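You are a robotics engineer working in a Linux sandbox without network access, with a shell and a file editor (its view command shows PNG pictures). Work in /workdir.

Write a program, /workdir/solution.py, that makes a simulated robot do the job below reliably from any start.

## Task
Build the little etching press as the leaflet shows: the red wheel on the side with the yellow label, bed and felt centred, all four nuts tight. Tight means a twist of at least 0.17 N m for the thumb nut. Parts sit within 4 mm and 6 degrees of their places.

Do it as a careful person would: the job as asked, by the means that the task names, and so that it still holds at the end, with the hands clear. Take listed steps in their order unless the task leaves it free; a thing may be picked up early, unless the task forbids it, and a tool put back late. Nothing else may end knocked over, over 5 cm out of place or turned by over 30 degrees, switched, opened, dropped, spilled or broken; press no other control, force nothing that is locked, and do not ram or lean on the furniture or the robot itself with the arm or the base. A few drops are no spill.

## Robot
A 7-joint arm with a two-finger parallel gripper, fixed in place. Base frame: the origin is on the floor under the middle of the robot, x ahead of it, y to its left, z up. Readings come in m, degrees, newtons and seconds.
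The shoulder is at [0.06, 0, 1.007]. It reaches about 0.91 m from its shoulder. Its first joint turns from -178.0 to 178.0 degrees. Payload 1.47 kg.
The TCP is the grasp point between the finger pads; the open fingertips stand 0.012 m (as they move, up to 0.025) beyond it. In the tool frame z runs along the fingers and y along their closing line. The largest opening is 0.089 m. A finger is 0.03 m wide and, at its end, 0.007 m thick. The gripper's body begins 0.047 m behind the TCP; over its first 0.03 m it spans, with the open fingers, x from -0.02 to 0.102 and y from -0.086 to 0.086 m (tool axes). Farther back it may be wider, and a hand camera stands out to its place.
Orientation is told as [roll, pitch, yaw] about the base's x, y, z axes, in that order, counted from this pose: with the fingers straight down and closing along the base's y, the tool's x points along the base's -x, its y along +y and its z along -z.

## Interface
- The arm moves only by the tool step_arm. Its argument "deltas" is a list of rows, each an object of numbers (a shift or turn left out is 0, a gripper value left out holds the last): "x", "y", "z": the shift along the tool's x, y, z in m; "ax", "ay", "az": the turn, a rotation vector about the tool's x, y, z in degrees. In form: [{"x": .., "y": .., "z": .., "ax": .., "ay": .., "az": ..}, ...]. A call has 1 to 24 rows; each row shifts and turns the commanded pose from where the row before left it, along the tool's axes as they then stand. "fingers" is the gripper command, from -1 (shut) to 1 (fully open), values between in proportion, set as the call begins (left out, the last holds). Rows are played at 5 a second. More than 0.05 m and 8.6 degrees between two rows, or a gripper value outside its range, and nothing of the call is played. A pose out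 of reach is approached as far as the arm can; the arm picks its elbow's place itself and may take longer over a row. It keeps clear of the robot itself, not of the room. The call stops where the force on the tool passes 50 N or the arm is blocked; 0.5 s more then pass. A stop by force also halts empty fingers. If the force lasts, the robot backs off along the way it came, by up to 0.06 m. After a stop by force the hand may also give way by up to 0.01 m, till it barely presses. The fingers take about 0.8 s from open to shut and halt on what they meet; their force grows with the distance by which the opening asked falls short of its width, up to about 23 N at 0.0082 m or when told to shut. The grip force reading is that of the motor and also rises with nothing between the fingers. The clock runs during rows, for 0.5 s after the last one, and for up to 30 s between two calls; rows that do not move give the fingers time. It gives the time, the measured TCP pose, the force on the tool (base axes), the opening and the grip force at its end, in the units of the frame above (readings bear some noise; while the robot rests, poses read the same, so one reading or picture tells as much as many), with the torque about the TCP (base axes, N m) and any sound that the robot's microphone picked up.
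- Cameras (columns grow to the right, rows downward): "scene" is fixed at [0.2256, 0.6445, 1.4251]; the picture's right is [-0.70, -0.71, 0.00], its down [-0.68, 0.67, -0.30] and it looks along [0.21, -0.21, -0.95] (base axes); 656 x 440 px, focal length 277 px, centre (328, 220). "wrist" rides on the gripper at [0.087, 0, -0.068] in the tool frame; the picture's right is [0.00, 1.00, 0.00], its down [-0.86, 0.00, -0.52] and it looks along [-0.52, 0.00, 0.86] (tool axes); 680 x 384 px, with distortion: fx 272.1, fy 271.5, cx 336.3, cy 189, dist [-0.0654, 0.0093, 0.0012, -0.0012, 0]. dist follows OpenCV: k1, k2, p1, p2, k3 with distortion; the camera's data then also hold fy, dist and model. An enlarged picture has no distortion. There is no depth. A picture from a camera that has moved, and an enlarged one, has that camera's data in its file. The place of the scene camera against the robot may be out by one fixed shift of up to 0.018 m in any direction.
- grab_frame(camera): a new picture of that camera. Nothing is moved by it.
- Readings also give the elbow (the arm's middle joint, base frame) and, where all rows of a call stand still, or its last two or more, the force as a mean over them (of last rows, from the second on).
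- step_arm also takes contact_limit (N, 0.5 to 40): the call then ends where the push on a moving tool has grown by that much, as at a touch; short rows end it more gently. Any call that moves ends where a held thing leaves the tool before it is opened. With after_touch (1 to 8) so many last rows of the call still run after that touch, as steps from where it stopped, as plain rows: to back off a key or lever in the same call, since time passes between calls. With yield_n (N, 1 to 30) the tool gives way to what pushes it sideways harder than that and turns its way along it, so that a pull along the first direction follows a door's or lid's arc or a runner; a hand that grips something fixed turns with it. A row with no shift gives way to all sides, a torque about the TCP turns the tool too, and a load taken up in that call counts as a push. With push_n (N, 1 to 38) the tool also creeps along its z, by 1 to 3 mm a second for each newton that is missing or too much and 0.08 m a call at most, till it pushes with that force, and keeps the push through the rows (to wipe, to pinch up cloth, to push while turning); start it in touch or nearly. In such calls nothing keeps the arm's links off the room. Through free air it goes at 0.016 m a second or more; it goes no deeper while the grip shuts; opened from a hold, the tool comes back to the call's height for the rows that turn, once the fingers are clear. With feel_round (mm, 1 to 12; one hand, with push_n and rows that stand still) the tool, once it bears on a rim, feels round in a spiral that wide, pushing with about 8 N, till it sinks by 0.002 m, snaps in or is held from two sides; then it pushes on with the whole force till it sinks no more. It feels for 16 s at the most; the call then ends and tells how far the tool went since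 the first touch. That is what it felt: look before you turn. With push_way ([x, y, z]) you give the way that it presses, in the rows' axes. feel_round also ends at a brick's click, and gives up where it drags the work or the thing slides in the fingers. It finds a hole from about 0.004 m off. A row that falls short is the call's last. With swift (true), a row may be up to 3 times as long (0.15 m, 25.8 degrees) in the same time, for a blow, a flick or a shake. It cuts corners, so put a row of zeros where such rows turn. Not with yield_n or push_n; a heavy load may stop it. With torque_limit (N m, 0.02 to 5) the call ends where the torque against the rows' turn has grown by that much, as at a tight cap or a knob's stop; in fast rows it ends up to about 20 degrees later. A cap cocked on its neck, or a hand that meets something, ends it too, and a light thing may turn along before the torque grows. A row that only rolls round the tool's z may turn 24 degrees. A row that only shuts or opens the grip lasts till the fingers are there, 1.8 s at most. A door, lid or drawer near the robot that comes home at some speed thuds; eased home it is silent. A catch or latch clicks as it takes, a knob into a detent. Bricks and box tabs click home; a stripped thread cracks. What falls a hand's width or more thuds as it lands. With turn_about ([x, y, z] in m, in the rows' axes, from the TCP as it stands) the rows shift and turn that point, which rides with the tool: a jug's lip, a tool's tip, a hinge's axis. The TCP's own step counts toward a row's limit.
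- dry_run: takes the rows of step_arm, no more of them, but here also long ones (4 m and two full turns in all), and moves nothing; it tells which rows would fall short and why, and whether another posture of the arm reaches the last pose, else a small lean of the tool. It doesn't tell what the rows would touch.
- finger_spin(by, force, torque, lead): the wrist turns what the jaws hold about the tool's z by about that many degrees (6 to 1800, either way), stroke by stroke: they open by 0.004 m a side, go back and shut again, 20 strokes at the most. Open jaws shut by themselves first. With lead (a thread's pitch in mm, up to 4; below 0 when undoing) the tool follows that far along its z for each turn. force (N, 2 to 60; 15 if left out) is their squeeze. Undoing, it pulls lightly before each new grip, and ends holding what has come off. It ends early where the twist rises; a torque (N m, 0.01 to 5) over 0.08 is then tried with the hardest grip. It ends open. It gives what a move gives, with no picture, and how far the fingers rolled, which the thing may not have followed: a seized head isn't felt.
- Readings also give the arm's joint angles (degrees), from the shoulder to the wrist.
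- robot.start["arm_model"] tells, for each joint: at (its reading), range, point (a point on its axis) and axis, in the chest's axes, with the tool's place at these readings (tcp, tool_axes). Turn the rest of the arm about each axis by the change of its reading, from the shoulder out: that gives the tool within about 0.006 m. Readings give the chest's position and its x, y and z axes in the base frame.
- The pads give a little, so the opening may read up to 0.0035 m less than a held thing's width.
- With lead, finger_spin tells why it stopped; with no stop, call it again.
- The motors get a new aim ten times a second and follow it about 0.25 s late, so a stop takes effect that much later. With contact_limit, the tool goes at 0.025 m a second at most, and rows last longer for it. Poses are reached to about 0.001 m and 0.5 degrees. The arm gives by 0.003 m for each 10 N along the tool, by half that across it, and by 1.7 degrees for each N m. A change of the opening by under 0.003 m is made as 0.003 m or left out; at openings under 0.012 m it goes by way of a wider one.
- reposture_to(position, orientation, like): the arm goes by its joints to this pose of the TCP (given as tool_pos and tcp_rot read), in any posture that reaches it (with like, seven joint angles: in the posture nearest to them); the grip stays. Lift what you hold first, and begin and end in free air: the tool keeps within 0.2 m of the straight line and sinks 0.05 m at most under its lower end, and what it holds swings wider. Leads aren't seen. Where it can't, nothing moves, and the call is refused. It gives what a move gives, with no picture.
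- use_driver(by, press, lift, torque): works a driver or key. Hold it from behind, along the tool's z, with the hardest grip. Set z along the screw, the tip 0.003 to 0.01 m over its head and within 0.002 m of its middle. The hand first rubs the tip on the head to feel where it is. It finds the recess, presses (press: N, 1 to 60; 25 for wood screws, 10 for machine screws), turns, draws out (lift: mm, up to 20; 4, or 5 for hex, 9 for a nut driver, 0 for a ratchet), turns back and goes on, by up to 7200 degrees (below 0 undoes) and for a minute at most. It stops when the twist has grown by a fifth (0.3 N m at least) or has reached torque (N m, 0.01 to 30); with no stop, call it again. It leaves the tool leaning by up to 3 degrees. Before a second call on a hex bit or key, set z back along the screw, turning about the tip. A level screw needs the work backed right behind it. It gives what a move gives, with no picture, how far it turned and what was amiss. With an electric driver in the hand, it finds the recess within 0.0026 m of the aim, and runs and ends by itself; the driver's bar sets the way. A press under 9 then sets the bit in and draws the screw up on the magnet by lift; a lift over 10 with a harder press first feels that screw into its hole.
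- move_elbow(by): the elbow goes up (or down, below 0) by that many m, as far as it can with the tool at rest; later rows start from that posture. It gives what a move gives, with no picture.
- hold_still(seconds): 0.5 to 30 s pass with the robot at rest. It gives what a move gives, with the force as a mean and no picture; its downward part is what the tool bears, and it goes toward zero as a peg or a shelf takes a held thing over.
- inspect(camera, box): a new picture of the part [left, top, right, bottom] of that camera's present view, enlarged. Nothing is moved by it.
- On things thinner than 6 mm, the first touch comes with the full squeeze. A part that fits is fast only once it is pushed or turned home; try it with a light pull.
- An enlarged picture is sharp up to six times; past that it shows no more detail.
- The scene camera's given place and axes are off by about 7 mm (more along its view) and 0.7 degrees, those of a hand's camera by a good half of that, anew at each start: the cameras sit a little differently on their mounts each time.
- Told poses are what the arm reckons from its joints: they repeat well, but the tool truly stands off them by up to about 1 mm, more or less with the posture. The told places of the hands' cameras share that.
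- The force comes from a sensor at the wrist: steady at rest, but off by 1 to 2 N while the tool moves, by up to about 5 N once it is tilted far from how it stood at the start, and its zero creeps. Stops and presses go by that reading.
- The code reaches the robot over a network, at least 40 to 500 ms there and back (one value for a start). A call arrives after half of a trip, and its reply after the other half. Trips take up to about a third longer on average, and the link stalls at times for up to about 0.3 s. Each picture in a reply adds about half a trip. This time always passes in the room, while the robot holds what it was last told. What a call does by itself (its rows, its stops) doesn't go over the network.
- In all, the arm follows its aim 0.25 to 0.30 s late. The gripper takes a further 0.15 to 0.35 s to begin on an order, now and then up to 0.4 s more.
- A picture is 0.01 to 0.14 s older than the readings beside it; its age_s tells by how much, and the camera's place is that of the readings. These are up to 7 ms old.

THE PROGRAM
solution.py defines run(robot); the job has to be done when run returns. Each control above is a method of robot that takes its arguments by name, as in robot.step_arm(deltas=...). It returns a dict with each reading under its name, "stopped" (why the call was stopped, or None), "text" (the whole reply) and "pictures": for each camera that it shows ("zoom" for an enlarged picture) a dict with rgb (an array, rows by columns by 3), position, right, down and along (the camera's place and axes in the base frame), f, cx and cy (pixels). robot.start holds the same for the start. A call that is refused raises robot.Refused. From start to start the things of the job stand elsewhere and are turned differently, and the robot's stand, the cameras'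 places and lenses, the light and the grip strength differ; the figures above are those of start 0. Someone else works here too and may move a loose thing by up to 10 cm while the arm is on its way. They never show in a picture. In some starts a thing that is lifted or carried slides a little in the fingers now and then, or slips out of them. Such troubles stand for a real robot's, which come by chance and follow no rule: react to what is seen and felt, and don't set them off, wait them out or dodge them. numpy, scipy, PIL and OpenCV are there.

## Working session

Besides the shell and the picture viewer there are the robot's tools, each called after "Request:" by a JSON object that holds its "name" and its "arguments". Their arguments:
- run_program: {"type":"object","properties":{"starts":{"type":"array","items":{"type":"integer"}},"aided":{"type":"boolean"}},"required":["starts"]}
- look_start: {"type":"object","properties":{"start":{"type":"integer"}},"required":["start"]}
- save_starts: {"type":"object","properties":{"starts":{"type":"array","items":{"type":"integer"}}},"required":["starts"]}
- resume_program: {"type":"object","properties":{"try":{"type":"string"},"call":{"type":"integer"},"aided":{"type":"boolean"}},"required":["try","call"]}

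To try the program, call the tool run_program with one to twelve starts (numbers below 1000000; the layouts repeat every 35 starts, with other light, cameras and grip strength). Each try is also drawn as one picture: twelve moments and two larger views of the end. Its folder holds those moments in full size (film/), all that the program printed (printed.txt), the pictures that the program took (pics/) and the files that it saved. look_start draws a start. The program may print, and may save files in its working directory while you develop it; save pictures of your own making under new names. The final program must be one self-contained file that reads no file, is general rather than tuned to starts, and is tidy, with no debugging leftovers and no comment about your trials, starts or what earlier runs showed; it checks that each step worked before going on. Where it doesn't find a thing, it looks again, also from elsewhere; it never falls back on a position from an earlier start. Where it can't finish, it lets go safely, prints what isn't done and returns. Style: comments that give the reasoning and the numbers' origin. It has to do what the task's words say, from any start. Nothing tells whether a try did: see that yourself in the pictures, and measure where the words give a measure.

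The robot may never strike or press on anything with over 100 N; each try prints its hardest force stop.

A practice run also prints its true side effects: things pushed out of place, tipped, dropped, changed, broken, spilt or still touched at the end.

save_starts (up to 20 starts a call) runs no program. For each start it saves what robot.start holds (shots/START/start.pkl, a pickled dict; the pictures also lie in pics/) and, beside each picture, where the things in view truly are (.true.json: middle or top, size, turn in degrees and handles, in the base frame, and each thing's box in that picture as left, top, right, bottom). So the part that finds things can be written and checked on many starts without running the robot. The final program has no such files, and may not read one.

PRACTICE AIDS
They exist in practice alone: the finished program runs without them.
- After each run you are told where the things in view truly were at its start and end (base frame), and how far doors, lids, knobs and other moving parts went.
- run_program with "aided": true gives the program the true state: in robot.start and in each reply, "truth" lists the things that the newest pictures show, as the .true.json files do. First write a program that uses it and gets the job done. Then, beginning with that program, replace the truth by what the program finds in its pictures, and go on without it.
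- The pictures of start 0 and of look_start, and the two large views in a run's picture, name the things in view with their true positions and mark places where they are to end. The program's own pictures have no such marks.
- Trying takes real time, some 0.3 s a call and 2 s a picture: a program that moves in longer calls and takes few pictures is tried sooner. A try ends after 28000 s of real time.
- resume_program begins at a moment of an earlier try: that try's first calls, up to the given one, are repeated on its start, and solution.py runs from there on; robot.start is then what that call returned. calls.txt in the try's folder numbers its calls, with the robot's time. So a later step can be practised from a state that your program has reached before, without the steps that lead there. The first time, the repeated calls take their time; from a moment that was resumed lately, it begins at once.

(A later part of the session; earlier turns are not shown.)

```bash
cd /workdir; cat dev/h_plan.py dev/f_world.py
```

```text
# ---------------------------------------------------------------------------
# Planning how to take a part and where to put it. Every choice has a cost,
# about 1 for each thing that makes it somewhat less sure.
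# ---------------------------------------------------------------------------
PLAY = 7  # the jaws open by this much more than a part's width
APPROACH = 55  # the hand comes in along its fingers from this far back
ROOMY = 8  # more clearance than this makes no difference
WOUND_BACK = -60  # the last joint's angle from which a long stroke on a nut stays clear of its stop at 178
Move = collections.namedtuple("Move", "cost start grasp width goal lift")


@functools.lru_cache(None)
def jaws_at_work(width):
    """The room that the hand takes up as it opens from that width and shuts again."""
    return Solids([np.vstack(pair) for pair in zip(hand(width).each, hand(width + PLAY).each)])


@functools.lru_cache(None)
def probes(width):
    """The few points of the working hand that are likeliest to touch something."""
    tip, y = fingertip(width), width / 2
    jaws = [box((-13.5, -5, 5, 13.5), (y + 2.2, y + 7.1), [tip]), box((-14.6, 14.6), [y], [tip - 1.5]),
            box((-15.8, 15.8), [y + 7.1 + PLAY / 2], tip - np.array([3, 14, 30])), box((-20, 20), [y + 45], [tip - 47])]
    return np.vstack(mirrored(jaws, Y) + [box((68, 103), (-22, 22), [-50]), box((-60, -40), (-19, 0, 19), [-77])])


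@functools.lru_cache(None)
def grasps(shape):
    """All fair ways to hold the shape: tool poses in its axes, widths and costs.

    A grasp is better the deeper the pads bite, and the less the part's weight, or
    a push of 2 N at its middle, tries to turn it between them.
    """
    found = []
    for across, width in zip(np.eye(3), shape.widths):
        if not width:
            continue
        points = box(*[[middle] if flat else np.linspace(low + 0.2, high - 0.2, int(min(high - low, 40) * 1.3) | 1)
                       for low, high, middle, flat in zip(shape.low, shape.high, shape.middle, across)])
        # The pads touch where the shape is just that wide.
        touch = [(shape.distance(points + side * (width / 2 - 0.15)) < 0) & (shape.distance(points + side * (width / 2 + 1)) > 0)
                 for side in (across, -across)]
        patch = points[touch[0] & touch[1]]
        centre = (patch.min(0) + patch.max(0)) / 2
        least = min(4, 0.3 * np.sort(np.ptp(patch, axis=0))[1])
        # The hand may also be rolled by half a turn, unless spinning a round shape comes to the same.
        rolls = [(1, 1, 1), (-1, -1, 1)][:2 if shape.axis is None or across @ shape.axis else 1]
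        for degrees in np.arange(0, 360, 7.5):
            along = apply(turn(across, degrees), np.roll(across, 1))
            R = np.array([np.cross(across, along), across, along]).T
            x, _, z = ((patch - centre) @ R).T
            steps = int((np.abs(x).max() + 8) / 2.5)
            for offset in 2.5 * np.arange(-steps, steps + 1):
                under = np.abs(x - offset) < 14.6
                if not under.any():
                    continue
                ends = z[under].min() + np.array([0.9, 1.6, 2.4, 3.4, 4.6, 6, 7.5, 9, 12, 15])
                side, front = 14.6 - np.abs(x[under] - offset), ends[:, None] - z[under]
                corner = 2.6 - np.hypot(2.6 - side, 2.6 - front)  # the pad's corners are rounded
                depth = np.where(np.maximum(side, front) < 2.6, corner, np.minimum(side, front))
                share = (depth > 0) / np.maximum((depth > 0).sum(1, keepdims=True), 1)
                spots = np.c_[x[under], z[under]]
                lever = np.linalg.norm(share @ spots, axis=1)
                spread = np.sqrt(np.maximum(share @ (spots ** 2).sum(1) - lever ** 2, 0))
                bites = depth.max(1)
                costs = (8 / (np.minimum(bites, 9) + 0.5) + 0.15 * (shape.weight + 2) * lever / (spread + 2)
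                         + 0.02 * (np.abs(share @ x[under] - offset) + ends - z[under].min()))
                found += [(pose(R * roll, centre + R @ (offset, 0, end + 1.5 - fingertip(width))), width, cost)
                          for end, cost, bite in zip(ends, costs, bites) if bite > least and cost < 10 for roll in rolls]
    return tuple(np.array(column) for column in zip(*found))


def can_screw(tools):
    """Which grasps hold a nut from above, along its axis."""
    return (tools[:, 2, 2] < -0.9999) & (np.abs(tools[:, :2, 3]).max(1) < 0.5)


def lean_cost(up):
    """The cost of a hand whose fingers point that much upward; -1 is straight down."""
    lean = np.degrees(np.arccos(np.clip(-up, -1, 1)))
    return np.where(lean < 66, lean / 100 + (lean / 42) ** 2, np.inf)


def crowding(room):
    return np.where(room > 0.15, 1.5 / (np.maximum(room, 0) + 0.3), np.inf)


def squared(shape, T):
    """The pose of a round shape, turned about its axis till the jaws can close level on it."""
    if shape.axis is None:
        return T
    across = np.eye(3)[np.flatnonzero(shape.widths)[0]]
    up = T[2, :3]
    return T @ turn(shape.axis, np.degrees(np.arctan2(-across @ up, np.cross(shape.axis, across) @ up)))


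def alike(shape, T):
    """All poses in which the shape looks as it does at T."""
    return (T @ shape.twins[:, None] @ shape.spins).reshape(-1, 4, 4)


def lying(shape, down):
    """Poses in which the shape stands on z = 0 so that it comes to rest with that direction down.

    To turn a part over, the hand has to lean so far that it helps to set the part
    down on an edge, from which it settles by itself.
    """
    level, found = aligning(down, -Z), []
    for axis, lean in [(X, 0)] + [(axis, 22) for axis in (X, -X, Y, -Y)]:
        T = turn(axis, lean) @ level @ shift(*-shape.middle)
        corners = apply(T, shape.corners)
        edge = corners[corners[:, 2].argmin()]
        if not lean or (edge @ np.cross(axis, Z) > 2 and shape.radius < 25):
            found += [turn(Z, a) @ shift(z=-edge[2]) @ T for a in range(0, 360, 30)]
    return np.array(found)


class Planner:
    def __init__(self, arm, world):
        self.arm, self.world = arm, world

    def rough_costs(self, tools, widths, part):
        """For many poses of the working hand, a lower bound of the cost; and the part of it that is exact."""
        world, flat = self.world, tools.reshape(-1, 4, 4)
        widths = np.repeat(widths, tools.shape[1])
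        posture, room = lean_cost(flat[:, 2, 2]), np.zeros(len(flat))
        for width in np.unique(widths):
            index = np.flatnonzero((widths == width) & np.isfinite(posture))
            points = probes(width) @ flat[index, :3, :3].transpose(0, 2, 1) + flat[index, None, :3, 3]
            least = np.minimum(points[..., 2].min(1, initial=np.inf) - world.bench, ROOMY)
            for shape, T in world.things(part):
                near = (least > 0) & (np.linalg.norm(flat[index, :3, 3] - apply(T, shape.middle), axis=1) < shape.radius + 130)
                distance = shape.distance(apply(inv(T), points[near].reshape(-1, 3)), ROOMY)
                least[near] = np.minimum(least[near], distance.reshape(-1, points.shape[1]).min(1))
            room[index] = least
        index = np.flatnonzero(np.isfinite(crowding(room)))
        # The hand comes and goes from behind and above, where the arm's reach is shorter.
        above = flat[index] @ shift(z=-APPROACH)
        above[:, 2, 3] = np.maximum(above[:, 2, 3], world.bench + 165)
        posture[index] += 2 * np.maximum(self.arm.strain(flat[index]), self.arm.strain(above)) ** 2
        for T in world.blocked:
            alike_turned = np.einsum("nij,ij->n", flat[:, :3, :3], T[:3, :3]) > 2.93  # within 15 degrees
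            posture += 2 * (alike_turned & (np.linalg.norm(flat[:, :3, 3] - T[:3, 3], axis=1) < 25))
        return (posture + crowding(room)).reshape(tools.shape[:2]), posture.reshape(tools.shape[:2])

    def release(self, tool, width, part, drop):
        """The least cost, and the height for it, of working the jaws up to drop mm over that pose."""
        best = np.inf, 0
        for lift in range(drop + 1):
            if 0.12 * lift + crowding(ROOMY) < best[0]:
                room = self.world.room(jaws_at_work(width), shift(z=lift) @ tool, ROOMY, part)
                best = min(best, (0.12 * lift + crowding(room), lift))
        return best

    def cheapest(self, poses, bounds, postures, grasp, width, part, drop):
        """The cost, the pose and the lift that are best for this grasp among the part's poses."""
        best = np.inf, None, 0
        for k in np.argsort(bounds)[:6]:
            if bounds[k] < best[0]:
                cost, lift = self.release(poses[k] @ grasp, width, part, drop)
                if cost + postures[k] < best[0]:
                    best = cost + postures[k], poses[k], lift
        return best

    def plan(self, part, goals, drop, screw=False):
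        """The best Move that takes the part to one of the goals, or None.

        Grasps are tried in the order of their lower bounds, till none can do better. The
        fingers come down by touch, so a grasp may reach 1 mm into what the part lies on.
        """
        shape, held = part.shape, part is self.world.load
        if held:
            tools, widths, costs, starts = inv(part.pose)[None], np.array([part.width]), np.zeros(1), goals[:0]
        else:
            tools, widths, costs = grasps(shape)
            starts = squared(shape, part.pose) @ shape.spins
            costs = np.where(can_screw(tools) | (not screw), costs, np.inf)
        bounds = costs + sum(lean_cost((poses[:, 2, :3] @ tools[:, :3, 2].T).min(0)) + crowding(ROOMY)
                             for poses in (starts, goals) if len(poses))
        order, best = np.argsort(bounds), Move(np.inf, *[None] * 5)
        for batch in np.array_split(order, len(order) * (len(starts) + len(goals)) // 8000 + 1):
            batch = batch[bounds[batch] < best.cost]
            if not len(batch):
                break
            put, put_posture = self.rough_costs(shift(z=drop) @ goals @ tools[batch, None], widths[batch], part)
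            fit_to_put = np.isfinite(put.min(1))
            batch, put, put_posture = batch[fit_to_put], put[fit_to_put], put_posture[fit_to_put]
            take, take_posture = self.rough_costs(shift(z=1) @ starts @ tools[batch, None], widths[batch], part)
            totals = costs[batch] + put.min(1) + (0 if held else take.min(1))
            for k in np.argsort(totals)[:60]:
                if totals[k] > best.cost - 0.05 or np.isinf(totals[k]):
                    break
                grasp, width = tools[batch[k]], widths[batch[k]]
                if not held and clearance(hand(width + PLAY), grasp, [(shape, np.eye(4))], ROOMY) < 2.5:
                    continue
                first, start, _ = (0, None, 0) if held else self.cheapest(starts, take[k], take_posture[k], grasp, width, part, 1)
                if costs[batch[k]] + first + put[k].min() < best.cost:
                    second, goal, lift = self.cheapest(goals, put[k], put_posture[k], grasp, width, part, drop)
                    if costs[batch[k]] + first + second < best.cost:
                        best = Move(costs[batch[k]] + first + second, start, grasp, width, goal, lift)
        return best if np.isfinite(best.cost) else None

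    def to_seat(self, part, seat):
        """The Move that puts the part in its seat. A nut gets there with the wrist wound back."""
        move = self.plan(part, alike(part.shape, self.world.frame @ seat.pose), seat.drop, part.shape is NUT)
        if move and part.shape is NUT:
            roll = self.arm.solve((move.goal @ move.grasp)[None])[0, 6]
            move = move._replace(goal=move.goal @ turn(Z, roll - WOUND_BACK))
        return move

    def hindrance(self, part, seat):
        """A loose neighbour that can be put aside, and without which the part could go straight to its seat."""
        for other in self.world.loose(part):
            if other.tries < 2 and clearance(*part, [other], 40) < 40 and not self.world.over(*other, other):
                without = copy.copy(self.world)
                without.parts = [p for p in without.parts if p is not other]
                if not without.over(*part, part) and Planner(self.arm, without).to_seat(part, seat) and self.aside(other):
                    return other
        return None

    def free_spots(self, part, least=5):
        """Three places with least mm of room all round, on the fittings board or else on the bare bench; the best first."""
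        world, radius = self.world, part.shape.radius
        (left, near, _), (right, _, _) = world.top.min(0) + radius + 30, world.top.max(0) - radius - 30
        levels = [apply(world.fixtures[FITTINGS_BOARD].pose, box(range(-80, 81, 5), range(-75, 76, 5), [BOARD_Z])),
                  apply(world.fixtures[LEAFLET].pose, box(np.arange(left, right, 8), np.arange(near, 0, 8), [0]))]
        points = np.vstack([apply(T, shape.cloud) for shape, T in world.things(part)])
        room = np.concatenate([KDTree(points[np.abs(points[:, 2] - spots[0, 2] - 78) < 75, :2]).query(spots[:, :2])[0]
                               for spots in levels]) - radius
        spots = np.vstack(levels)
        # The arm is most at ease about half a metre from its shoulder.
        merit = (np.minimum(room, 45) + 2 * (spots[:, 2] - world.bench)
                 - 0.15 * np.abs(np.linalg.norm((spots - self.arm.shoulder)[:, :2], axis=1) - 500))
        merit[room < least] = -np.inf
        for _ in range(3):
            if np.isfinite(merit.max()):
                spot = spots[merit.argmax()]
                merit[np.linalg.norm(spots - spot, axis=1) < 40] = -np.inf
                yield spot

    def aside(self, part):
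        """A Move that puts the part down where it is easy to take, the right way up if that can be done."""
        shape, world = part.shape, self.world
        board, homes = HOMES.get(shape, (None, ()))
        choices = [alike(shape, T) for home in homes
                   if clearance(shape, T := world.fixtures[board].pose @ shift(*home), world.loose(part), 5) > 4]
        spots = list(self.free_spots(part))
        for rests in (shape.rests[:1], shape.rests[1:-1], shape.rests[1:][-1:]):
            if len(rests):
                choices += [shift(*spot) @ np.vstack([lying(shape, down) for down in rests]) for spot in spots]
        return next((move for goals in choices if (move := self.plan(part, goals, 4))), None)


# ---------------------------------------------------------------------------
# What is known of the bench, and moving clear of it
# ---------------------------------------------------------------------------
class Seat:
    """A part's place in the frame's axes. It may be let go up to drop mm above it."""

    def __init__(self, shape, x, y, z, drop):
        self.shape, self.pose, self.drop = shape, shift(x, y, z), drop


# The leaflet's steps in their order. Each height is the sum of the parts below.
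# The slot is deeper than the fingers are long, so a bearing slides the last bit by
# itself; and the lips beside the bed keep the fingers from going all the way down.
# The nuts go on crosswise, so that each yoke bar is soon held.
SEATS = [
    *(Seat(BEARING, 0, y, SLOT_Z, 12) for y in (CHEEK_Y, -CHEEK_Y)),
    Seat(DRIVE, 0, 0, 33.5, 2),
    Seat(BED, 0, 0, REST_Z, 6),
    Seat(FELT, 0, 0, 52.5, 6),
    Seat(ROLLER, 0, 0, 68.5, 2),
    *(Seat(BLOCK, 0, y, 76.5, 4) for y in (CHEEK_Y, -CHEEK_Y)),
    *(Seat(YOKE, 0, y, POST_Z, 4) for y in (CHEEK_Y, -CHEEK_Y)),
    *(Seat(NUT, i * STUD_X, j * CHEEK_Y, 101, 0) for i, j in ((1, 1), (-1, -1), (1, -1), (-1, 1))),
]

# Where the boards' risers and cradles take the larger parts.
HOMES = {BED: (ROLLER_BOARD, [(-30, 69.5, RISER_Z)]), FELT: (ROLLER_BOARD, [(-60, -35, RISER_Z)]),
         ROLLER: (ROLLER_BOARD, [(32, -35, 30)]), DRIVE: (ROLLER_BOARD, [(88, -15, 38)]),
         YOKE: (FITTINGS_BOARD, [(-53, 70, RISER_Z), (53, 70, RISER_Z)])}


class Thing:
    """A shape at a pose; it unpacks as that pair."""

    def __init__(self, shape, T, score=0.0):
        self.shape, self.pose, self.score = shape, T, score
        self.seat = None  # the seat that it has been seen in
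        self.width = None  # the width by which it is held
        self.tight = False
        self.tries = 0

    def __iter__(self):
        return iter((self.shape, self.pose))

    @property
    def middle(self):
        return apply(self.pose, self.shape.middle)

    def offset(self, goal):
        """By how many mm and degrees it is off that pose, as far as its symmetry lets one tell."""
        shape, local = self.shape, inv(goal) @ self.pose
        degrees = min(gap(local, S)[1] if shape.axis is None else angle((local @ S)[:3, :3] @ shape.axis, shape.axis)
                      for S in shape.twins)
        return np.linalg.norm(apply(local, shape.middle) - shape.middle), degrees


def clearance(body, T, things, reach):
    """The distance from the body at T to the nearest of the things, up to reach."""
    least = reach
    for shape, U in things:
        local = inv(T) @ U
        if body.distance(apply(local, [shape.middle]), shape.radius + reach)[0] < shape.radius + reach - 0.1:
            least = min(least, body.distance(apply(local, shape.cloud), reach).min(),
                        shape.distance(apply(inv(local), body.corners), reach).min())
    return least


class World:
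    """The things found so far."""

    def __init__(self):
        self.bench = 750.0  # a usual table height, till the frame has been measured
        self.top = None  # the bench top's corners in the leaflet's axes
        self.fixtures = {}  # the frame, the leaflet and the boards, by shape
        self.parts = []
        self.load = None  # the part in the jaws, with its pose in tool axes
        self.blocked = []  # tool poses on the way to which the hand has met something unknown

    @property
    def frame(self):
        return self.fixtures[FRAME].pose

    def things(self, but=None):
        return [thing for thing in (*self.fixtures.values(), *self.parts) if thing is not but]

    def loose(self, but=None):
        return [part for part in self.parts if not part.seat and part is not but]

    def missing(self, shape):
        known = [part for part in (*self.parts, self.load) if part and part.shape is shape]
        return sum(seat.shape is shape for seat in SEATS) - len(known)

    def on_bench(self, shape, T):
        """Whether a part could lie there: over the bench top, and not behind the leaflet."""
        leaflet, corners = self.fixtures[LEAFLET].pose, apply(T, shape.corners)
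        middle = apply(inv(leaflet) @ T, shape.middle)[:2]
        return ((middle > self.top.min(0)[:2]).all() and (middle < self.top.max(0)[:2]).all()
                and corners[:, 2].min() > self.bench - 8
                and in_sight(corners + 3 * Z, apply(leaflet, (0, -300, 300)), [(LEAFLET, leaflet)]).all())

    def move_frame(self, T):
        change = T @ inv(self.frame)
        self.fixtures[FRAME].pose = T
        for part in self.parts:
            if part.seat:
                part.pose = change @ part.pose

    def room(self, body, T, reach, but=None):
        """How far the body at T is from the bench and from all things on it, up to reach."""
        return min(apply(T, body.corners)[:, 2].min() - self.bench, clearance(body, T, self.things(but), reach))

    def over(self, shape, T, but):
        """A loose part that keeps the shape from going straight up from T or down to it, if any."""
        points = np.vstack([apply(shift(z=rise) @ T, shape.cloud) for rise in (5, 12, 25, 45, 70)])
        for other in self.loose(but):
            if other.shape.distance(apply(inv(other.pose), points)).min() < -1.5:
                return other
        return None


class Pilot:
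    """Moves the hand, and what it holds, clear of all known things."""

    def __init__(self, arm, world):
        self.arm, self.world = arm, world

    def bodies(self, tool, opening=None):
        load = self.world.load
        return [(hand(opening or round(self.arm.opening)), tool)] + ([(load.shape, tool @ load.pose)] if load else [])

    def room(self, tool, reach, opening=None):
        return min(self.world.room(body, T, reach) for body, T in self.bodies(tool, opening))

    def lifted(self, tool, height):
        """The pose raised, if need be, till nothing of the hand is under that height above the bench."""
        lowest = min(apply(T, body.corners)[:, 2].min() for body, T in self.bodies(tool))
        return shift(z=max(0, self.world.bench + height - lowest)) @ tool

    def hover(self, tool, margin, opening=None):
        """The lowest pose straight over that one which can be reached from above with margin to spare."""
        rise = self.lifted(tool, STUD_Z + 10 + margin)[2, 3] - tool[2, 3]
        while rise > 0:
            spare = self.room(shift(z=rise) @ tool, margin + 20, opening) - margin
            if spare < 1:
                break
            rise = max(0, rise - spare)
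        return shift(z=rise) @ tool

    def cruising(self, tool):
        """The pose raised to a height at which the hand may travel.

        The empty hand stays above the frame's height, in case something has been
        moved. A load is carried low, so that it does not go far if it slips.
        Till the leaflet is found, the hand stays above that too.
        """
        tool = self.lifted(tool, 300 if LEAFLET not in self.world.fixtures else 65 if self.world.load else 120)
        while (room := self.room(tool, 18)) < 17:
            tool = shift(z=max(17 - room, 6)) @ tool
        return tool

    def travel(self, goal):
        """Go up, across and down to the goal."""
        arm = self.arm
        arm.raise_elbow()
        path = arm.swing(goal)
        heights = maximum_filter1d([self.cruising(T)[2, 3] for T in path], 3)
        path[:, 2, 3] = np.minimum(np.maximum.accumulate(heights), np.maximum.accumulate(heights[::-1])[::-1])
        # What has been raised out of reach is drawn in toward the shoulder.
        for _ in range(10):
            far = np.isnan(arm.solve(path)[:, 0])
            path[far, :2, 3] += 8 * unit(arm.shoulder[:2] - path[far, :2, 3])
        # A pose given twice makes a row of rest, which keeps the arm from cutting that corner.
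        self.go([path[0], *path, path[-1], goal], 20 if self.world.load else 40)

    def go(self, poses, stride):
        """Move through free air, and make sure that the hand has got there."""
        arm = self.arm
        for _ in range(3):
            arm.play(poses, stride)
            self.check_load()
            if arm.stopped:
                raise Mishap(f"a move was stopped ({arm.stopped})", arm.tool[:3, 3])
            distance, degrees = gap(arm.tool, poses[-1])
            if distance < 1.2 and degrees < 0.7:
                return
            arm.aim, poses, stride = arm.tool, poses[-1:], 10
        if distance > 4 or degrees > 3:
            raise Mishap("the arm fell short of a pose", arm.tool[:3, 3])

    def check_load(self):
        """Raise a Mishap, and forget the load, if it has left the jaws."""
        arm, part = self.arm, self.world.load
        if part and ("left the tool" in arm.stopped or arm.opening < part.width - 4.5):
            self.world.load = None
            raise Mishap(f"the {part.shape.name} slipped from the jaws", arm.tool[:3, 3])

    def withdraw(self):
        """Draw the open jaws back along themselves, rise till there is room, and open them wide."""
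        arm = self.arm
        if self.room(arm.tool, 12, WIDE) < 12:
            arm.play([arm.aim @ shift(z=-25)], stride=4, settle=0, contact_limit=10)
            arm.play([self.hover(arm.aim, 12, WIDE)], stride=5, settle=0, contact_limit=10)
        if arm.opening < WIDE - 3:
            arm.fingers(WIDE)
```

```bash
cd /workdir; cat dev/d_search.py dev/c_shapes.py; cat dev/x_drop.py dev/sv.py
```

```text
# ---------------------------------------------------------------------------
# Searching for a shape's pose among many candidates
# ---------------------------------------------------------------------------
RANDOM = np.random.default_rng(1)
# The ways in which a candidate may move: shifts along, and turns about, x, y and z.
ANY, LEVEL, FLAT, PINCHED = np.array([[1, 1, 1, 1, 1, 1], [1, 1, 1, 0, 0, 1], [1, 1, 0, 0, 0, 1], [1, 0, 1, 0, 1, 0]])


def rate(shape, poses, views, spread, colour=True):
    """A quick score for each of many poses, from edges within spread mm and from colours."""
    total, count = np.zeros(len(poses)), np.zeros(len(poses))
    for view in views:
        seen = (inv(view.camera) @ poses).astype(np.float32)
        R, p = np.ascontiguousarray(seen[:, :3, :3].transpose(0, 2, 1)), seen[:, None, :3, 3]
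        towards = -np.einsum("nij,nj->ni", R, p[:, 0] + shape.middle @ R)
        kinds, kind = np.unique((towards @ DIRECTIONS.T).argmax(1), return_inverse=True)
        edges, skin = (np.array(column)[kind] for column in zip(*map(shape.aspect, kinds)))

        def pixels(points):
            local = points @ R + p
            flat = local[..., :2] / np.maximum(local[..., 2:], 1)
            spot = (flat * np.float32(view.f) + np.float32(view.centre + 0.5)).astype(np.int32)
            column, row = (np.clip(spot[..., k], 0, view.size[k] - 1) for k in (0, 1))
            return flat, row, column, (column == spot[..., 0]) & (row == spot[..., 1]) & view.clear()[row, column]

        flat, row, column, shown = pixels(np.float32(shape.point)[edges])
        along = np.float32(shape.along)[edges] @ R
        along = along[..., :2] - flat * along[..., 2:]
        way = np.round(np.arctan2(along[..., 1], along[..., 0]) * 8 / np.pi).astype(int) % 8
        maps, step = view.edge_maps(int(spread * view.scale(poses[0, :3, 3]) + 0.5))
        total += (maps[way, row // step, column // step] * shown).mean(1) / 127
        count += shown.mean(1)
        if colour:
            _, row, column, shown = pixels(np.float32(shape.skin)[skin])
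            total += 0.4 * (view.paints(shape.paints)[shape.skin_paint[skin], row, column] * shown).mean(1)
    return total / (count + 0.3)


def scattered(shape, poses, count, mm, degrees, ways=ANY, axes=np.eye(3)):
    """count copies of each pose, shifted and turned about its middle at random."""
    poses = np.repeat(poses, count, 0)
    steps = RANDOM.choice([0.4, 1], (len(poses), 1)) * RANDOM.normal(0, ways * np.repeat([mm, degrees], 3), (len(poses), 6))
    middles = poses[:, :3, :3] @ shape.middle + poses[:, :3, 3] + steps[:, :3] @ axes[:3, :3].T
    poses[:, :3, :3] = Rotation.from_rotvec(steps[:, 3:] @ axes[:3, :3].T, degrees=True).as_matrix() @ poses[:, :3, :3]
    poses[:, :3, 3] = middles - poses[:, :3, :3] @ shape.middle
    return poses


def distinct(shape, poses, count, apart):
    """The first so many poses that differ by more than apart mm at some corner of the shape's box."""
    marks = box(*zip(shape.low, shape.high))
    if shape.axis is not None:
        marks = shape.middle + shape.radius * np.array([shape.axis, -shape.axis])
    spots = [np.einsum("nij,kj->nki", poses[:, :3, :3], apply(S, marks)) + poses[:, None, :3, 3] for S in shape.twins]
    free, chosen = np.ones(len(poses), bool), []
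    while free.any() and len(chosen) < count:
        chosen.append(free.argmax())
        for other in spots:
            free &= np.linalg.norm(other - spots[0][chosen[-1]], axis=2).max(1) > apart
    return poses[chosen]


def climb(shape, poses, views, spreads, keep=60, ways=ANY, axes=np.eye(3), colour=True):
    """Let the best candidates climb the score at ever finer spreads; returns them best first."""
    for spread in spreads:
        scores = np.concatenate([rate(shape, poses[k:k + 1000], views, spread, colour)
                                 for k in range(0, len(poses), 1000)])
        poses = distinct(shape, poses[np.argsort(-scores)[:3000]], keep, 1.5 * spread + 1)
        for _ in range(3):
            tries = scattered(shape, poses, 16, spread, np.degrees(spread / shape.radius), ways, axes)
            tries[::16] = poses
            scores = rate(shape, tries, views, spread, colour).reshape(-1, 16)
            poses = tries.reshape(-1, 16, 4, 4)[np.arange(len(poses)), scores.argmax(1)]
        keep = max(keep * 2 // 3, 4)
    return distinct(shape, poses[np.argsort(-scores.max(1))], keep, 1.5 * spread + 1)


def match(shape, T, views, others=(), slack=0.5):
    """How well the views bear out that pose: 1 if all edges and all colours are as they should be."""
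    right = count = 0
    for view in views:
        index = shape.seen_skin(apply(inv(T), view.eye))
        index = index[view.shows(apply(T, shape.skin[index]), others)]
        column, row = view.project(apply(T, shape.skin[index])).round().astype(int).T
        right += (view.paints(shape.paints)[shape.skin_paint[index], row, column] + 1).sum(dtype=float) / 2
        count += len(index)
    # Edges that lie inside another thing are hidden, but speak against the pose all the same.
    depth = -np.min([other.distance(apply(inv(U) @ T, shape.point)) for other, U in others] or [0], 0)
    buried = np.clip((depth - 0.8) / 1.5, 0, 1).mean()
    # Gloss and reflections spoil some of the colour, so it counts for less than the edges.
    # With a little doubt, a pose that hides all but a line or two of the shape cannot score high.
    return agreement(shape, T, views, others, slack, 0.12) * np.sqrt(right / (count + 5)) * (1 - buried)


def telling_patch(shape):
    """The middle and the rms radius of the shape's most telling paint."""
    points = shape.skin[shape.skin_paint == 0]
    return points.mean(0), np.sqrt(points.var(0).sum())


def blobs(shape, views, spots, count, known=(), within=()):
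    """The spots at which the views agree best on a patch of the shape's paint and size.

    Only what shows against the solids within counts. Known things of that paint,
    and the leaflet with its drawings of all parts, are left out.
    """
    paint, size = shape.paints[0], telling_patch(shape)[1]
    alike = [(corners, T) for other, T in known for corners, colour in other.painted
             if colour == paint or other is LEAFLET or {colour, paint} in ({"grey", "cream"}, {"brass", "yellow"})]
    total, seen = np.zeros(len(spots)), np.full(len(spots), 0.5)
    for view in views:
        mask = (view.paints((paint,))[0] > 0) & view.striking() & view.clear() & ~view.cover(alike, 1.5)
        if within:
            mask &= view.cover(within)
        ratio = min(1.0, 4 / (size * view.scale(spots.mean(0))))
        small = cv2.resize(np.float32(mask), None, fx=ratio, fy=ratio, interpolation=cv2.INTER_AREA)
        # Taking off the surroundings keeps wider areas of that colour from counting.
        near, far = (cv2.GaussianBlur(small, (0, 0), sigma, borderType=cv2.BORDER_CONSTANT) for sigma in (3, 8))
        pixels = view.project(spots)
        index = np.flatnonzero(((pixels > 0) & (pixels < view.size - 1)).all(1))
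        column, row = pixels[index].T
        shown = view.clear()[row.astype(int), column.astype(int)]
        total[index] += shown * map_coordinates(near - 0.7 * far, (np.array([row, column]) + 0.5) * ratio - 0.5, order=1)
        seen[index] += shown
    # A single view leaves the height open; low is then likelier than high.
    scores, found = total / seen - 5e-4 * (spots[:, 2] - spots[:, 2].min()), []
    while len(found) < count and scores.max() > 0.03:
        found.append(spots[scores.argmax()])
        scores[np.linalg.norm((spots - found[-1]) * (1, 1, 0.4), axis=1) < 1.4 * size] = 0
    return found


def best_fit(shape, poses, views, spread, others=(), guesses=(), ways=ANY, axes=np.eye(3), colour=True):
    """The best match and pose that candidates lead to, which may be off by about spread mm."""
    middle = poses[:, :3, 3].mean(0)
    fine = max(0.4, 0.8 / max(view.scale(middle) for view in views))
    spreads = np.geomspace(max(spread, 2 * fine), fine, 3 + (spread > 4 * fine))
    prior = stiffness(np.where(ways, [20, 20, 20, 60, 60, 60], 0.02), axes)
    fits = [fit(shape, T, views, fine * np.array([4, 3, 2, 1.5, 1.2, 1]), others, prior)
            for T in (*climb(shape, poses, views, spreads, 60, ways, axes, colour)[:5], *guesses)]
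    score = match if colour else agreement
    return max(((score(shape, T, views, others, fine), T) for T in fits), key=lambda found: found[0])


def cropped(shape, views, spot):
    """The views cut down to that place, and to as many pixels as the shape needs."""
    crops = (view.crop(spot, 2 * shape.radius + 8, 150 / shape.radius + 1) for view in views)
    return [crop for crop in crops if crop]


def locate(shape, views, spot, others=(), guesses=(), tumbled=True):
    """The best match and pose for a shape whose telling patch lies about that spot.

    It is sought first as it would lie at rest, then any way up. Since the second
    search has more freedom to fit by chance, it has to do clearly better.
    """
    centre, size = telling_patch(shape)
    views = cropped(shape, views, spot)
    if not views:
        return 0.0, shift(*(spot - centre))

    def search(R, guesses, ways):
        poses = np.tile(np.eye(4), (len(R), 1, 1))
        poses[:, :3, :3], poses[:, :3, 3] = R, spot - R @ centre
        poses = scattered(shape, poses, 1, 0.35 * size + 1, 2, ways)
        return best_fit(shape, poses, views, 0.15 * size + 0.5, others, guesses, ways)

    rests = RANDOM.choice([aligning(down, -Z)[:3, :3] for down in shape.rests], 3000)
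    resting = search(Rotation.from_euler("z", RANDOM.uniform(0, 7, (3000, 1))).as_matrix() @ rests,
                     [levelled(shape, T) for T in guesses], LEVEL)
    if not tumbled:
        return resting
    score, T = search(Rotation.random(6000, RANDOM).as_matrix(), [resting[1], *guesses], ANY)
    return (score, T) if score > 1.07 * resting[0] else resting


def information(shape, T, eye, others):
    """How much the edges that show from the eye would tell of the shape's pose."""
    index = shape.seen_edges(apply(inv(T), eye))
    points = apply(T, shape.point[index])
    across = np.cross(shape.along[index] @ T[:3, :3].T, unit(points - eye))
    J = motion_columns(points, across, apply(T, shape.middle))[in_sight(points, eye, others)]
    return J.T @ J


def levelled(shape, T):
    """The pose turned about the shape's middle into the nearest way to rest."""
    downs = shape.rests @ T[:3, :3].T
    if shape.axis is not None:  # a round thing rests on any side
        sideways = np.abs(shape.rests @ shape.axis) < 0.5
        axis = T[:3, :3] @ shape.axis
        downs[sideways] = unit(axis * axis[2] - Z + 1e-9)
    return about(apply(T, shape.middle), aligning(downs[downs[:, 2].argmin()], -Z)) @ T


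def label_seen(T, views):
    """The share of the label's place that is yellow in the views, if the frame has that pose."""
    points, yellow = apply(T, FRAME.skin[FRAME.skin_paint == FRAME.paints.index("yellow")]), [0]
    for view in views:
        column, row = view.project(points[view.shows(points, [(FRAME, T)])]).round().astype(int).T
        yellow += list(view.paints(("yellow",))[0, row, column] > 0)
    return np.mean(yellow)


def bench_top(views, leaflet, known):
    """The corners of the bench top in the leaflet's axes, as far as 150 mm behind its foot.

    Each edge runs along one of those axes, and is the first line, going outward,
    across which the pictures turn darker or less like wood for most of its length.
    """
    xs, ys = np.arange(-750, 751, 5), np.arange(-450, 1, 5)
    points = apply(leaflet, box(xs, ys, [0]))
    warmth = np.ma.masked_all((len(views), len(points)))
    for values, view in zip(warmth, views):
        pixels = view.project(points)
        index = np.flatnonzero(((pixels > 0) & (pixels < view.size - 1)).all(1))
        column, row = pixels[index].astype(int).T
        free = (view.clear() & ~view.cover([(shape.corners, T) for shape, T in known]))[row, column]
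        values[index[free]] = tones(view.rgb[row, column])[free] @ (1, 1, 1)
    warmth = warmth.reshape(len(views), len(xs), len(ys))

    def edge(steps, warmth, outer):
        """The steps run along the last axis. Where no edge shows, the outermost of them is taken."""
        index = np.flatnonzero(outer)[np.argsort(np.abs(steps[outer]))]
        drops = (warmth[..., index[:-3]] - warmth[..., index[3:]]).reshape(-1, len(index) - 3)
        share = (drops > 0.25).filled(False).sum(0) / (drops.count(0) + 4)
        steep = share > max(0.45, 0.7 * share.max())
        return steps[index[steep.argmax() + 3 if steep.any() else -1]]

    near = edge(ys, warmth[:, np.abs(xs) < 400], ys < -150)
    warmth = warmth[..., ys > near + 10].transpose(0, 2, 1)
    return box((edge(xs, warmth, xs < -300), edge(xs, warmth, xs > 300)), (near, 150), [0])


# ---------------------------------------------------------------------------
# The kit. All sizes were measured by fitting these shapes to close pictures.
# Standing parts have their origin in the middle of their underside, rollers
# in the middle of their barrel.
# ---------------------------------------------------------------------------
CHEEK_Y, STUD_X = 37.0, 27.0  # middle of a cheek, and of a stud
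SLOT_Z, REST_Z, POST_Z, STUD_Z = 21.5, 46.5, 93.0, 109.0  # slot floor, bed rests, cheek tops, stud tips
BOARD_Z, RISER_Z = 8.0, 17.0


def frame_shape():
    """The bed runs along x, and the yellow label lies on the side of -y."""
    post = prism([(8.45, 9.6), (36, 9.6), (36, POST_Z), (10.3, POST_Z), (8.45, 89.7)], 1, 32.05, 41.95)
    sill = box((-8.45, 8.45), (32.05, 41.95), (9.6, SLOT_Z))
    rest = box((61.2, 70.8), (-32.8, 32.8), (9.6, REST_Z - 5))
    pad = box((61.2, 70.8), (-32.8, 32.8), (REST_Z - 5, REST_Z))
    lip = prism([(27.5, REST_Z), (32.8, REST_Z), (32.8, 50.9), (29.8, 50.9)], 0, 61.2, 70.8)
    stud = lathe([(3, POST_Z), (3, STUD_Z - 2), (2, STUD_Z)], 18) + (STUD_X, CHEEK_Y, 0)
    base = box((-94.4, 94.4), (-45.4, 45.4), (3.2, 9.6))
    label = box((42.9, 91.2), (-45.1, -34), (9.5, 9.95))
    return Shape("frame", [("green", [base] + mirrored([post], X, Y) + mirrored([sill], Y) + mirrored([rest], X)),
                           ("grey", mirrored([pad], X) + mirrored([lip, stud], X, Y)), ("yellow", [label])], spacing=3)


def slider_shape(name, colour, notched):
    """A body that fits the slot, between two flanges that are chamfered underneath."""
    top = 8 if notched else 16
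    flange = prism([(6.6, 0), (8.5, 0), (8.5, top), (5.5, top), (5.5, 1.9)], 0, -12, 12)
    solids = mirrored([flange], Y) + [box((-8, 8), (-5.5, 5.5), (0, top))]
    if notched:
        ear = prism([(4.3, 8), (12, 8), (12, 16), (7.2, 16), (4.3, 12.4)], 1, 5.5, 8.5)
        wall = prism([(4.3, 8), (8, 8), (8, 16), (7.2, 16), (4.3, 12.4)], 1, -5.5, 5.5)
        solids += mirrored([ear], X, Y) + mirrored([wall], X)
    return Shape(name, [(colour, solids)], spacing=1, flips=[Z], rests=(-Z, X, -X, Y, -Y, Z), widths=(24, 17, 16))


def drum(radius, a, b, chamfer=1.2, sides=24):
    """A cylinder along y from a to b."""
    profile = [(radius - chamfer, a), (radius, a + chamfer), (radius, b - chamfer), (radius - chamfer, b)]
    return lathe(profile, sides)[:, [0, 2, 1]]


def hole(radius, x, z):
    return lathe([(radius, z)]) + (x, 0, 0), Z if z else -Z


def slab_shape(name, colour, length, width, height, rests=(-Z, Z), **more):
    slab = box((-length / 2, length / 2), (-width / 2, width / 2), (0, height))
    return Shape(name, [(colour, [slab])], flips=(X, Y, Z), rests=rests, **more)


def roller_board_shape():
    """The board with two V cradles for each roller and two risers each for bed and felt."""
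    solids = [box((-120, 120), (-105, 105), (0, BOARD_Z))]
    for x, middle, top in ((32, -35, 24), (88, -15, 32)):
        half = prism([(0, BOARD_Z), (14, BOARD_Z), (14, top), (12, top), (0, top - 9)], 1, 17, 23)
        solids += [s + (x, middle, 0) for s in mirrored([half], X, Y)]
    for x, y, reach in ((-60, -35, 35), (-30, 69.5, 55)):
        solids += [s + (x, y, 0) for s in mirrored([box((reach - 4, reach + 4), (-20, 20), (BOARD_Z, RISER_Z))], X)]
    return Shape("roller board", [("wood", solids)], spacing=3)


def fittings_board_shape():
    """The board with two risers for each yoke bar."""
    risers = [box((x - 3, x + 3), (65, 75), (BOARD_Z, RISER_Z)) for x in (39, 67)]
    board = box((-110, 110), (-105, 105), (0, BOARD_Z))
    return Shape("fittings board", [("wood", [board] + mirrored(risers, X))], spacing=3)


def rounded(half, low, high, radius):
    """The outline of a plate with round corners."""
    return [(side * (half - radius + radius * np.cos(a)), z)
            for side in (-1, 1) for a in np.radians([0, 30, 60, 90])
            for z in (high - radius + radius * np.sin(a), low + radius - radius * np.sin(a))]


FRAME = frame_shape()
BEARING = slider_shape("bearing", "brass", True)
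BLOCK = slider_shape("pressure block", "blue", False)
BARREL = drum(13, -27.2, 27.2, sides=36)
DRIVE = Shape("drive roller", [("red", [drum(27, -66.2, -56.2, sides=48)]),
                               ("grey", [BARREL, drum(3.7, -56.2, 46.7, 0.5), drum(7.4, -69.2, -66.2, 0.5)])],
              spacing=1.5, axis=Y, widths=(26, 0, 0), weight=3)
ROLLER = Shape("top roller", [("grey", [BARREL, drum(3.7, -42, 42, 0.5)] + mirrored([drum(7.8, 33.1, 41.1)], Y))],
               spacing=1.5, flips=[Z], axis=Y, widths=(26, 0, 0), weight=2.5)
BED = slab_shape("bed", "grey", 170, 54, 6, spacing=3, widths=(0, 54, 0), weight=1.5)
FELT = slab_shape("felt", "cream", 110, 52, 2.8, spacing=2.5, widths=(0, 52, 0))
YOKE = slab_shape("yoke bar", "grey", 72, 14, 7.8, rests=(-Z, Y, -Y, Z), spacing=1.5, widths=(72, 14, 8),
                  marks=[hole(3.7, x, z) for x in (-27.2, 27.2) for z in (0, 7.8)])
NUT = Shape("thumb nut", [("brass", [lathe([(12.5, 6), (12.5, 14), (11.55, 15)], 36), lathe([(8.1, 0), (8.1, 6)])])],
            [hole(4.35, 0, 15), hole(4.35, 0, 0)], 1, axis=Z, rests=(-Z, X, Z), widths=(0, 25, 15))
ROLLER_BOARD, FITTINGS_BOARD = roller_board_shape(), fittings_board_shape()
# The leaflet's panel leans back from its foot, which is taken as the origin.
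LEAFLET = Shape("leaflet", [("paper", [prism([(0, 0), (3, 0), (155, 264), (152, 264)], 0, -212, 212)])], spacing=6)


def fingertip(opening):
    """How far the fingertips stand beyond the TCP. Each finger swings on a 55 mm link."""
    return np.sqrt(55 ** 2 - (opening / 2 - 8.9) ** 2) - 29.6


def finger_shape(opening):
    """Both fingers in tool axes, exactly enough to calibrate the camera on: a pad on a plate."""
    pad = prism(rounded(14.6, -35, -1.5, 2.6), 1, 0.05, 2.15)
    plate = prism(rounded(15.8, -36, 0, 3.85), 1, 2.15, 7.1)
    solids = mirrored([s + (0, opening / 2, fingertip(opening)) for s in (pad, plate)], Y)
    shape = Shape("fingers", [("grey", solids)], spacing=1)
    shape.keep_edges(shape.point[:, 2] > fingertip(opening) - 28)  # farther back the links join in
    return shape


@functools.lru_cache(None)
def hand(opening, whole=True):
    """The hand's outer form in tool axes: all of it, or only the jaws that its camera sees."""
    y, z = opening / 2, fingertip(opening)
    pad = box((-14.6, 14.6), (y, y + 3), (z - 36, z - 1.5))
    plate = prism([(-15.8, z - 36), (-15.8, z - 2.3), (-13.5, z), (13.5, z), (15.8, z - 2.3), (15.8, z - 36)],
                  1, y + 2.15, y + 7.1)
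    back = prism([(y + 5, z - 8), (y + 7.1, z - 8), (y + 14.2, z - 12), (y + 20, z - 44), (y + 5, z - 44)], 0, -8, 8)
    link = prism([(y + 3, z - 36), (y + 20, z - 36), (y + 42, z - 46), (y + 42, z - 66), (50, -77), (0, -47)],
                 0, -20, 20)
    palm = box((-20, 20), (-52, 52), (-77, -47))
    body = np.vstack([box((-20, 20), (-52, 52), (-77,)), box((-42, 42), (-55, 55), (-110, -160))])
    wrist = lathe([(50, -160), (65, -200), (65, -310)], 12)
    camera = box((68, 103), (-22, 22), (-90, -50))
    strut = np.vstack([box((68, 103), (-12, 12), (-90, -70)), box((20,), (-12, 12), (-150, -90))])
    socket = box((-60, -20), (-19, 19), (-120, -77))  # the dark box opposite the camera
    return Solids(mirrored([pad, plate, back, link], Y) + ([palm, body, wrist, camera, strut, socket] if whole else []))


# ======================= FAULT INJECTION =======================
_place = Fitter.place
_F = dict(rng=None, done=set())
def _faulty(self, move, seat=None):
    if _F['rng'] is None:
        _F['rng'] = rng = np.random.default_rng(int(abs(self.world.frame[0, 3]) * 1000) + SALT)
        _F['drop'] = set(rng.choice(11, 3, replace=False)); _F['blind'] = int(rng.choice([2, 3, 4, 5, 8]))
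    rng = _F['rng']
    k = SEATS.index(seat) if seat else None
    if k == _F['blind'] and ('b', k) not in _F['done']:
        _F['done'].add(('b', k)); log('  INJECT blind'); self.world.load.score = 0.1
        return False
    if k in _F['drop'] and k not in _F['done']:
        _F['done'].add(k); part = self.world.load
        d = rng.uniform(-25, 25, 2)
        self.pilot.travel(self.pilot.hover(shift(*d, 0) @ move.goal @ inv(part.pose), 12))
        log('  INJECT drop', part.shape.name, in_frame(self.arm.tool @ part.pose))
        self.arm.fingers(part.width + 8); self.world.load = None
        raise Mishap("injected slip", self.arm.tool[:3, 3])
    return _place(self, move, seat)
Fitter.place = _faulty
SALT = 0
_adv = Builder.advance
def _short(self, seat):
    if SEATS.index(seat) > 10 and not any(p.tries for p in self.world.loose()) and not any(self.world.missing(s.shape) for s in SEATS):
        self.recheck(); log('CUT SHORT', self.faults); raise Abort()
    return _adv(self, seat)
Builder.advance = _short
import os; os.environ["OPENBLAS_NUM_THREADS"]="1"
import sys,pickle,json,glob,time
for _f in sorted(glob.glob('/workdir/dev/[a-l]_*.py')):
    if not os.path.basename(_f).startswith('m_'): exec(compile('import numpy as np\n' and open(_f).read(),_f,'exec'))
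def overlay(view,items,sc=1,others=()):
    im=np.ascontiguousarray(view.rgb[...,::-1]); im=cv2.resize(im,None,fx=sc,fy=sc,interpolation=cv2.INTER_CUBIC if sc>=1 else cv2.INTER_AREA)
    for sh,T in items:
        i=shown_edges(sh,T,view,others)
        for p in view.project(apply(T,sh.point[i])):
            cv2.circle(im,tuple(int(round(16*v)) for v in (p+.5)*sc-.5),10,(255,0,255),-1,cv2.LINE_AA,4)
    return im
def grid(ims,cols,out='/workdir/m.png'):
    ims=list(ims); h=max(i.shape[0] for i in ims); w=max(i.shape[1] for i in ims)
    ims=[np.pad(i,((0,h-i.shape[0]),(0,w-i.shape[1]),(0,0))) for i in ims]
    while len(ims)%cols: ims.append(ims[0]*0)
    cv2.imwrite(out,np.vstack([np.hstack(ims[k:k+cols]) for k in range(0,len(ims),cols)]))
def mk(e,mount,wood=None):
    v=View.__new__(View); v.rgb=cv2.imdecode(e['rgb'],1); v.told=e['told'].copy(); v.mount=mount; v.tool=e['tool']; v.f=e['f']; v.centre=e['centre']; v.size=np.array(v.rgb.shape[1::-1]); v._drawn={}; v.opening=e['opening']
    v.blockers=[(hand(round(v.opening),False),v.tool)]
    if wood is not None: v.wood=np.float32([wood_tone(v.rgb,wood)[0],*wood[1:]])
    return v
def survey(s):
    f=sorted(glob.glob(f'/workdir/runs/*_start{s}/survey.pkl'))[-1]
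    D=pickle.load(open(f,'rb')); m=np.eye(4)
    w=wood_tone(mk(D['over'][0],m).rgb,(4.8,.28,.42))
    return {k:(v if k=='truth' else [mk(e,m,w) for e in v]) for k,v in D.items()},m
NAMES={s.name:s for s in (FRAME,LEAFLET,ROLLER_BOARD,FITTINGS_BOARD,DRIVE,BED,FELT,ROLLER,BEARING,BLOCK,YOKE,NUT)}
def load(f):
    D=pickle.load(open(glob.glob(f)[0],'rb')); V=[mk(e,D['mount'],D['wood']) for e in D['views']]
    class R: start=pickle.load(open('/workdir/shots/0/start.pkl','rb'))
    b=Builder(R); w=b.world; w.bench=D['bench']; w.top=D['top']; L=[]
    for n,T,s in D['things']:
        t=Thing(NAMES[n],T,0.6); L.append(t)
        if NAMES[n] in (FRAME,LEAFLET,ROLLER_BOARD,FITTINGS_BOARD): w.fixtures[t.shape]=t
        else: t.seat=None if s is None else SEATS[s]; w.parts.append(t)
    D['list']=L
    return D,V,b
```

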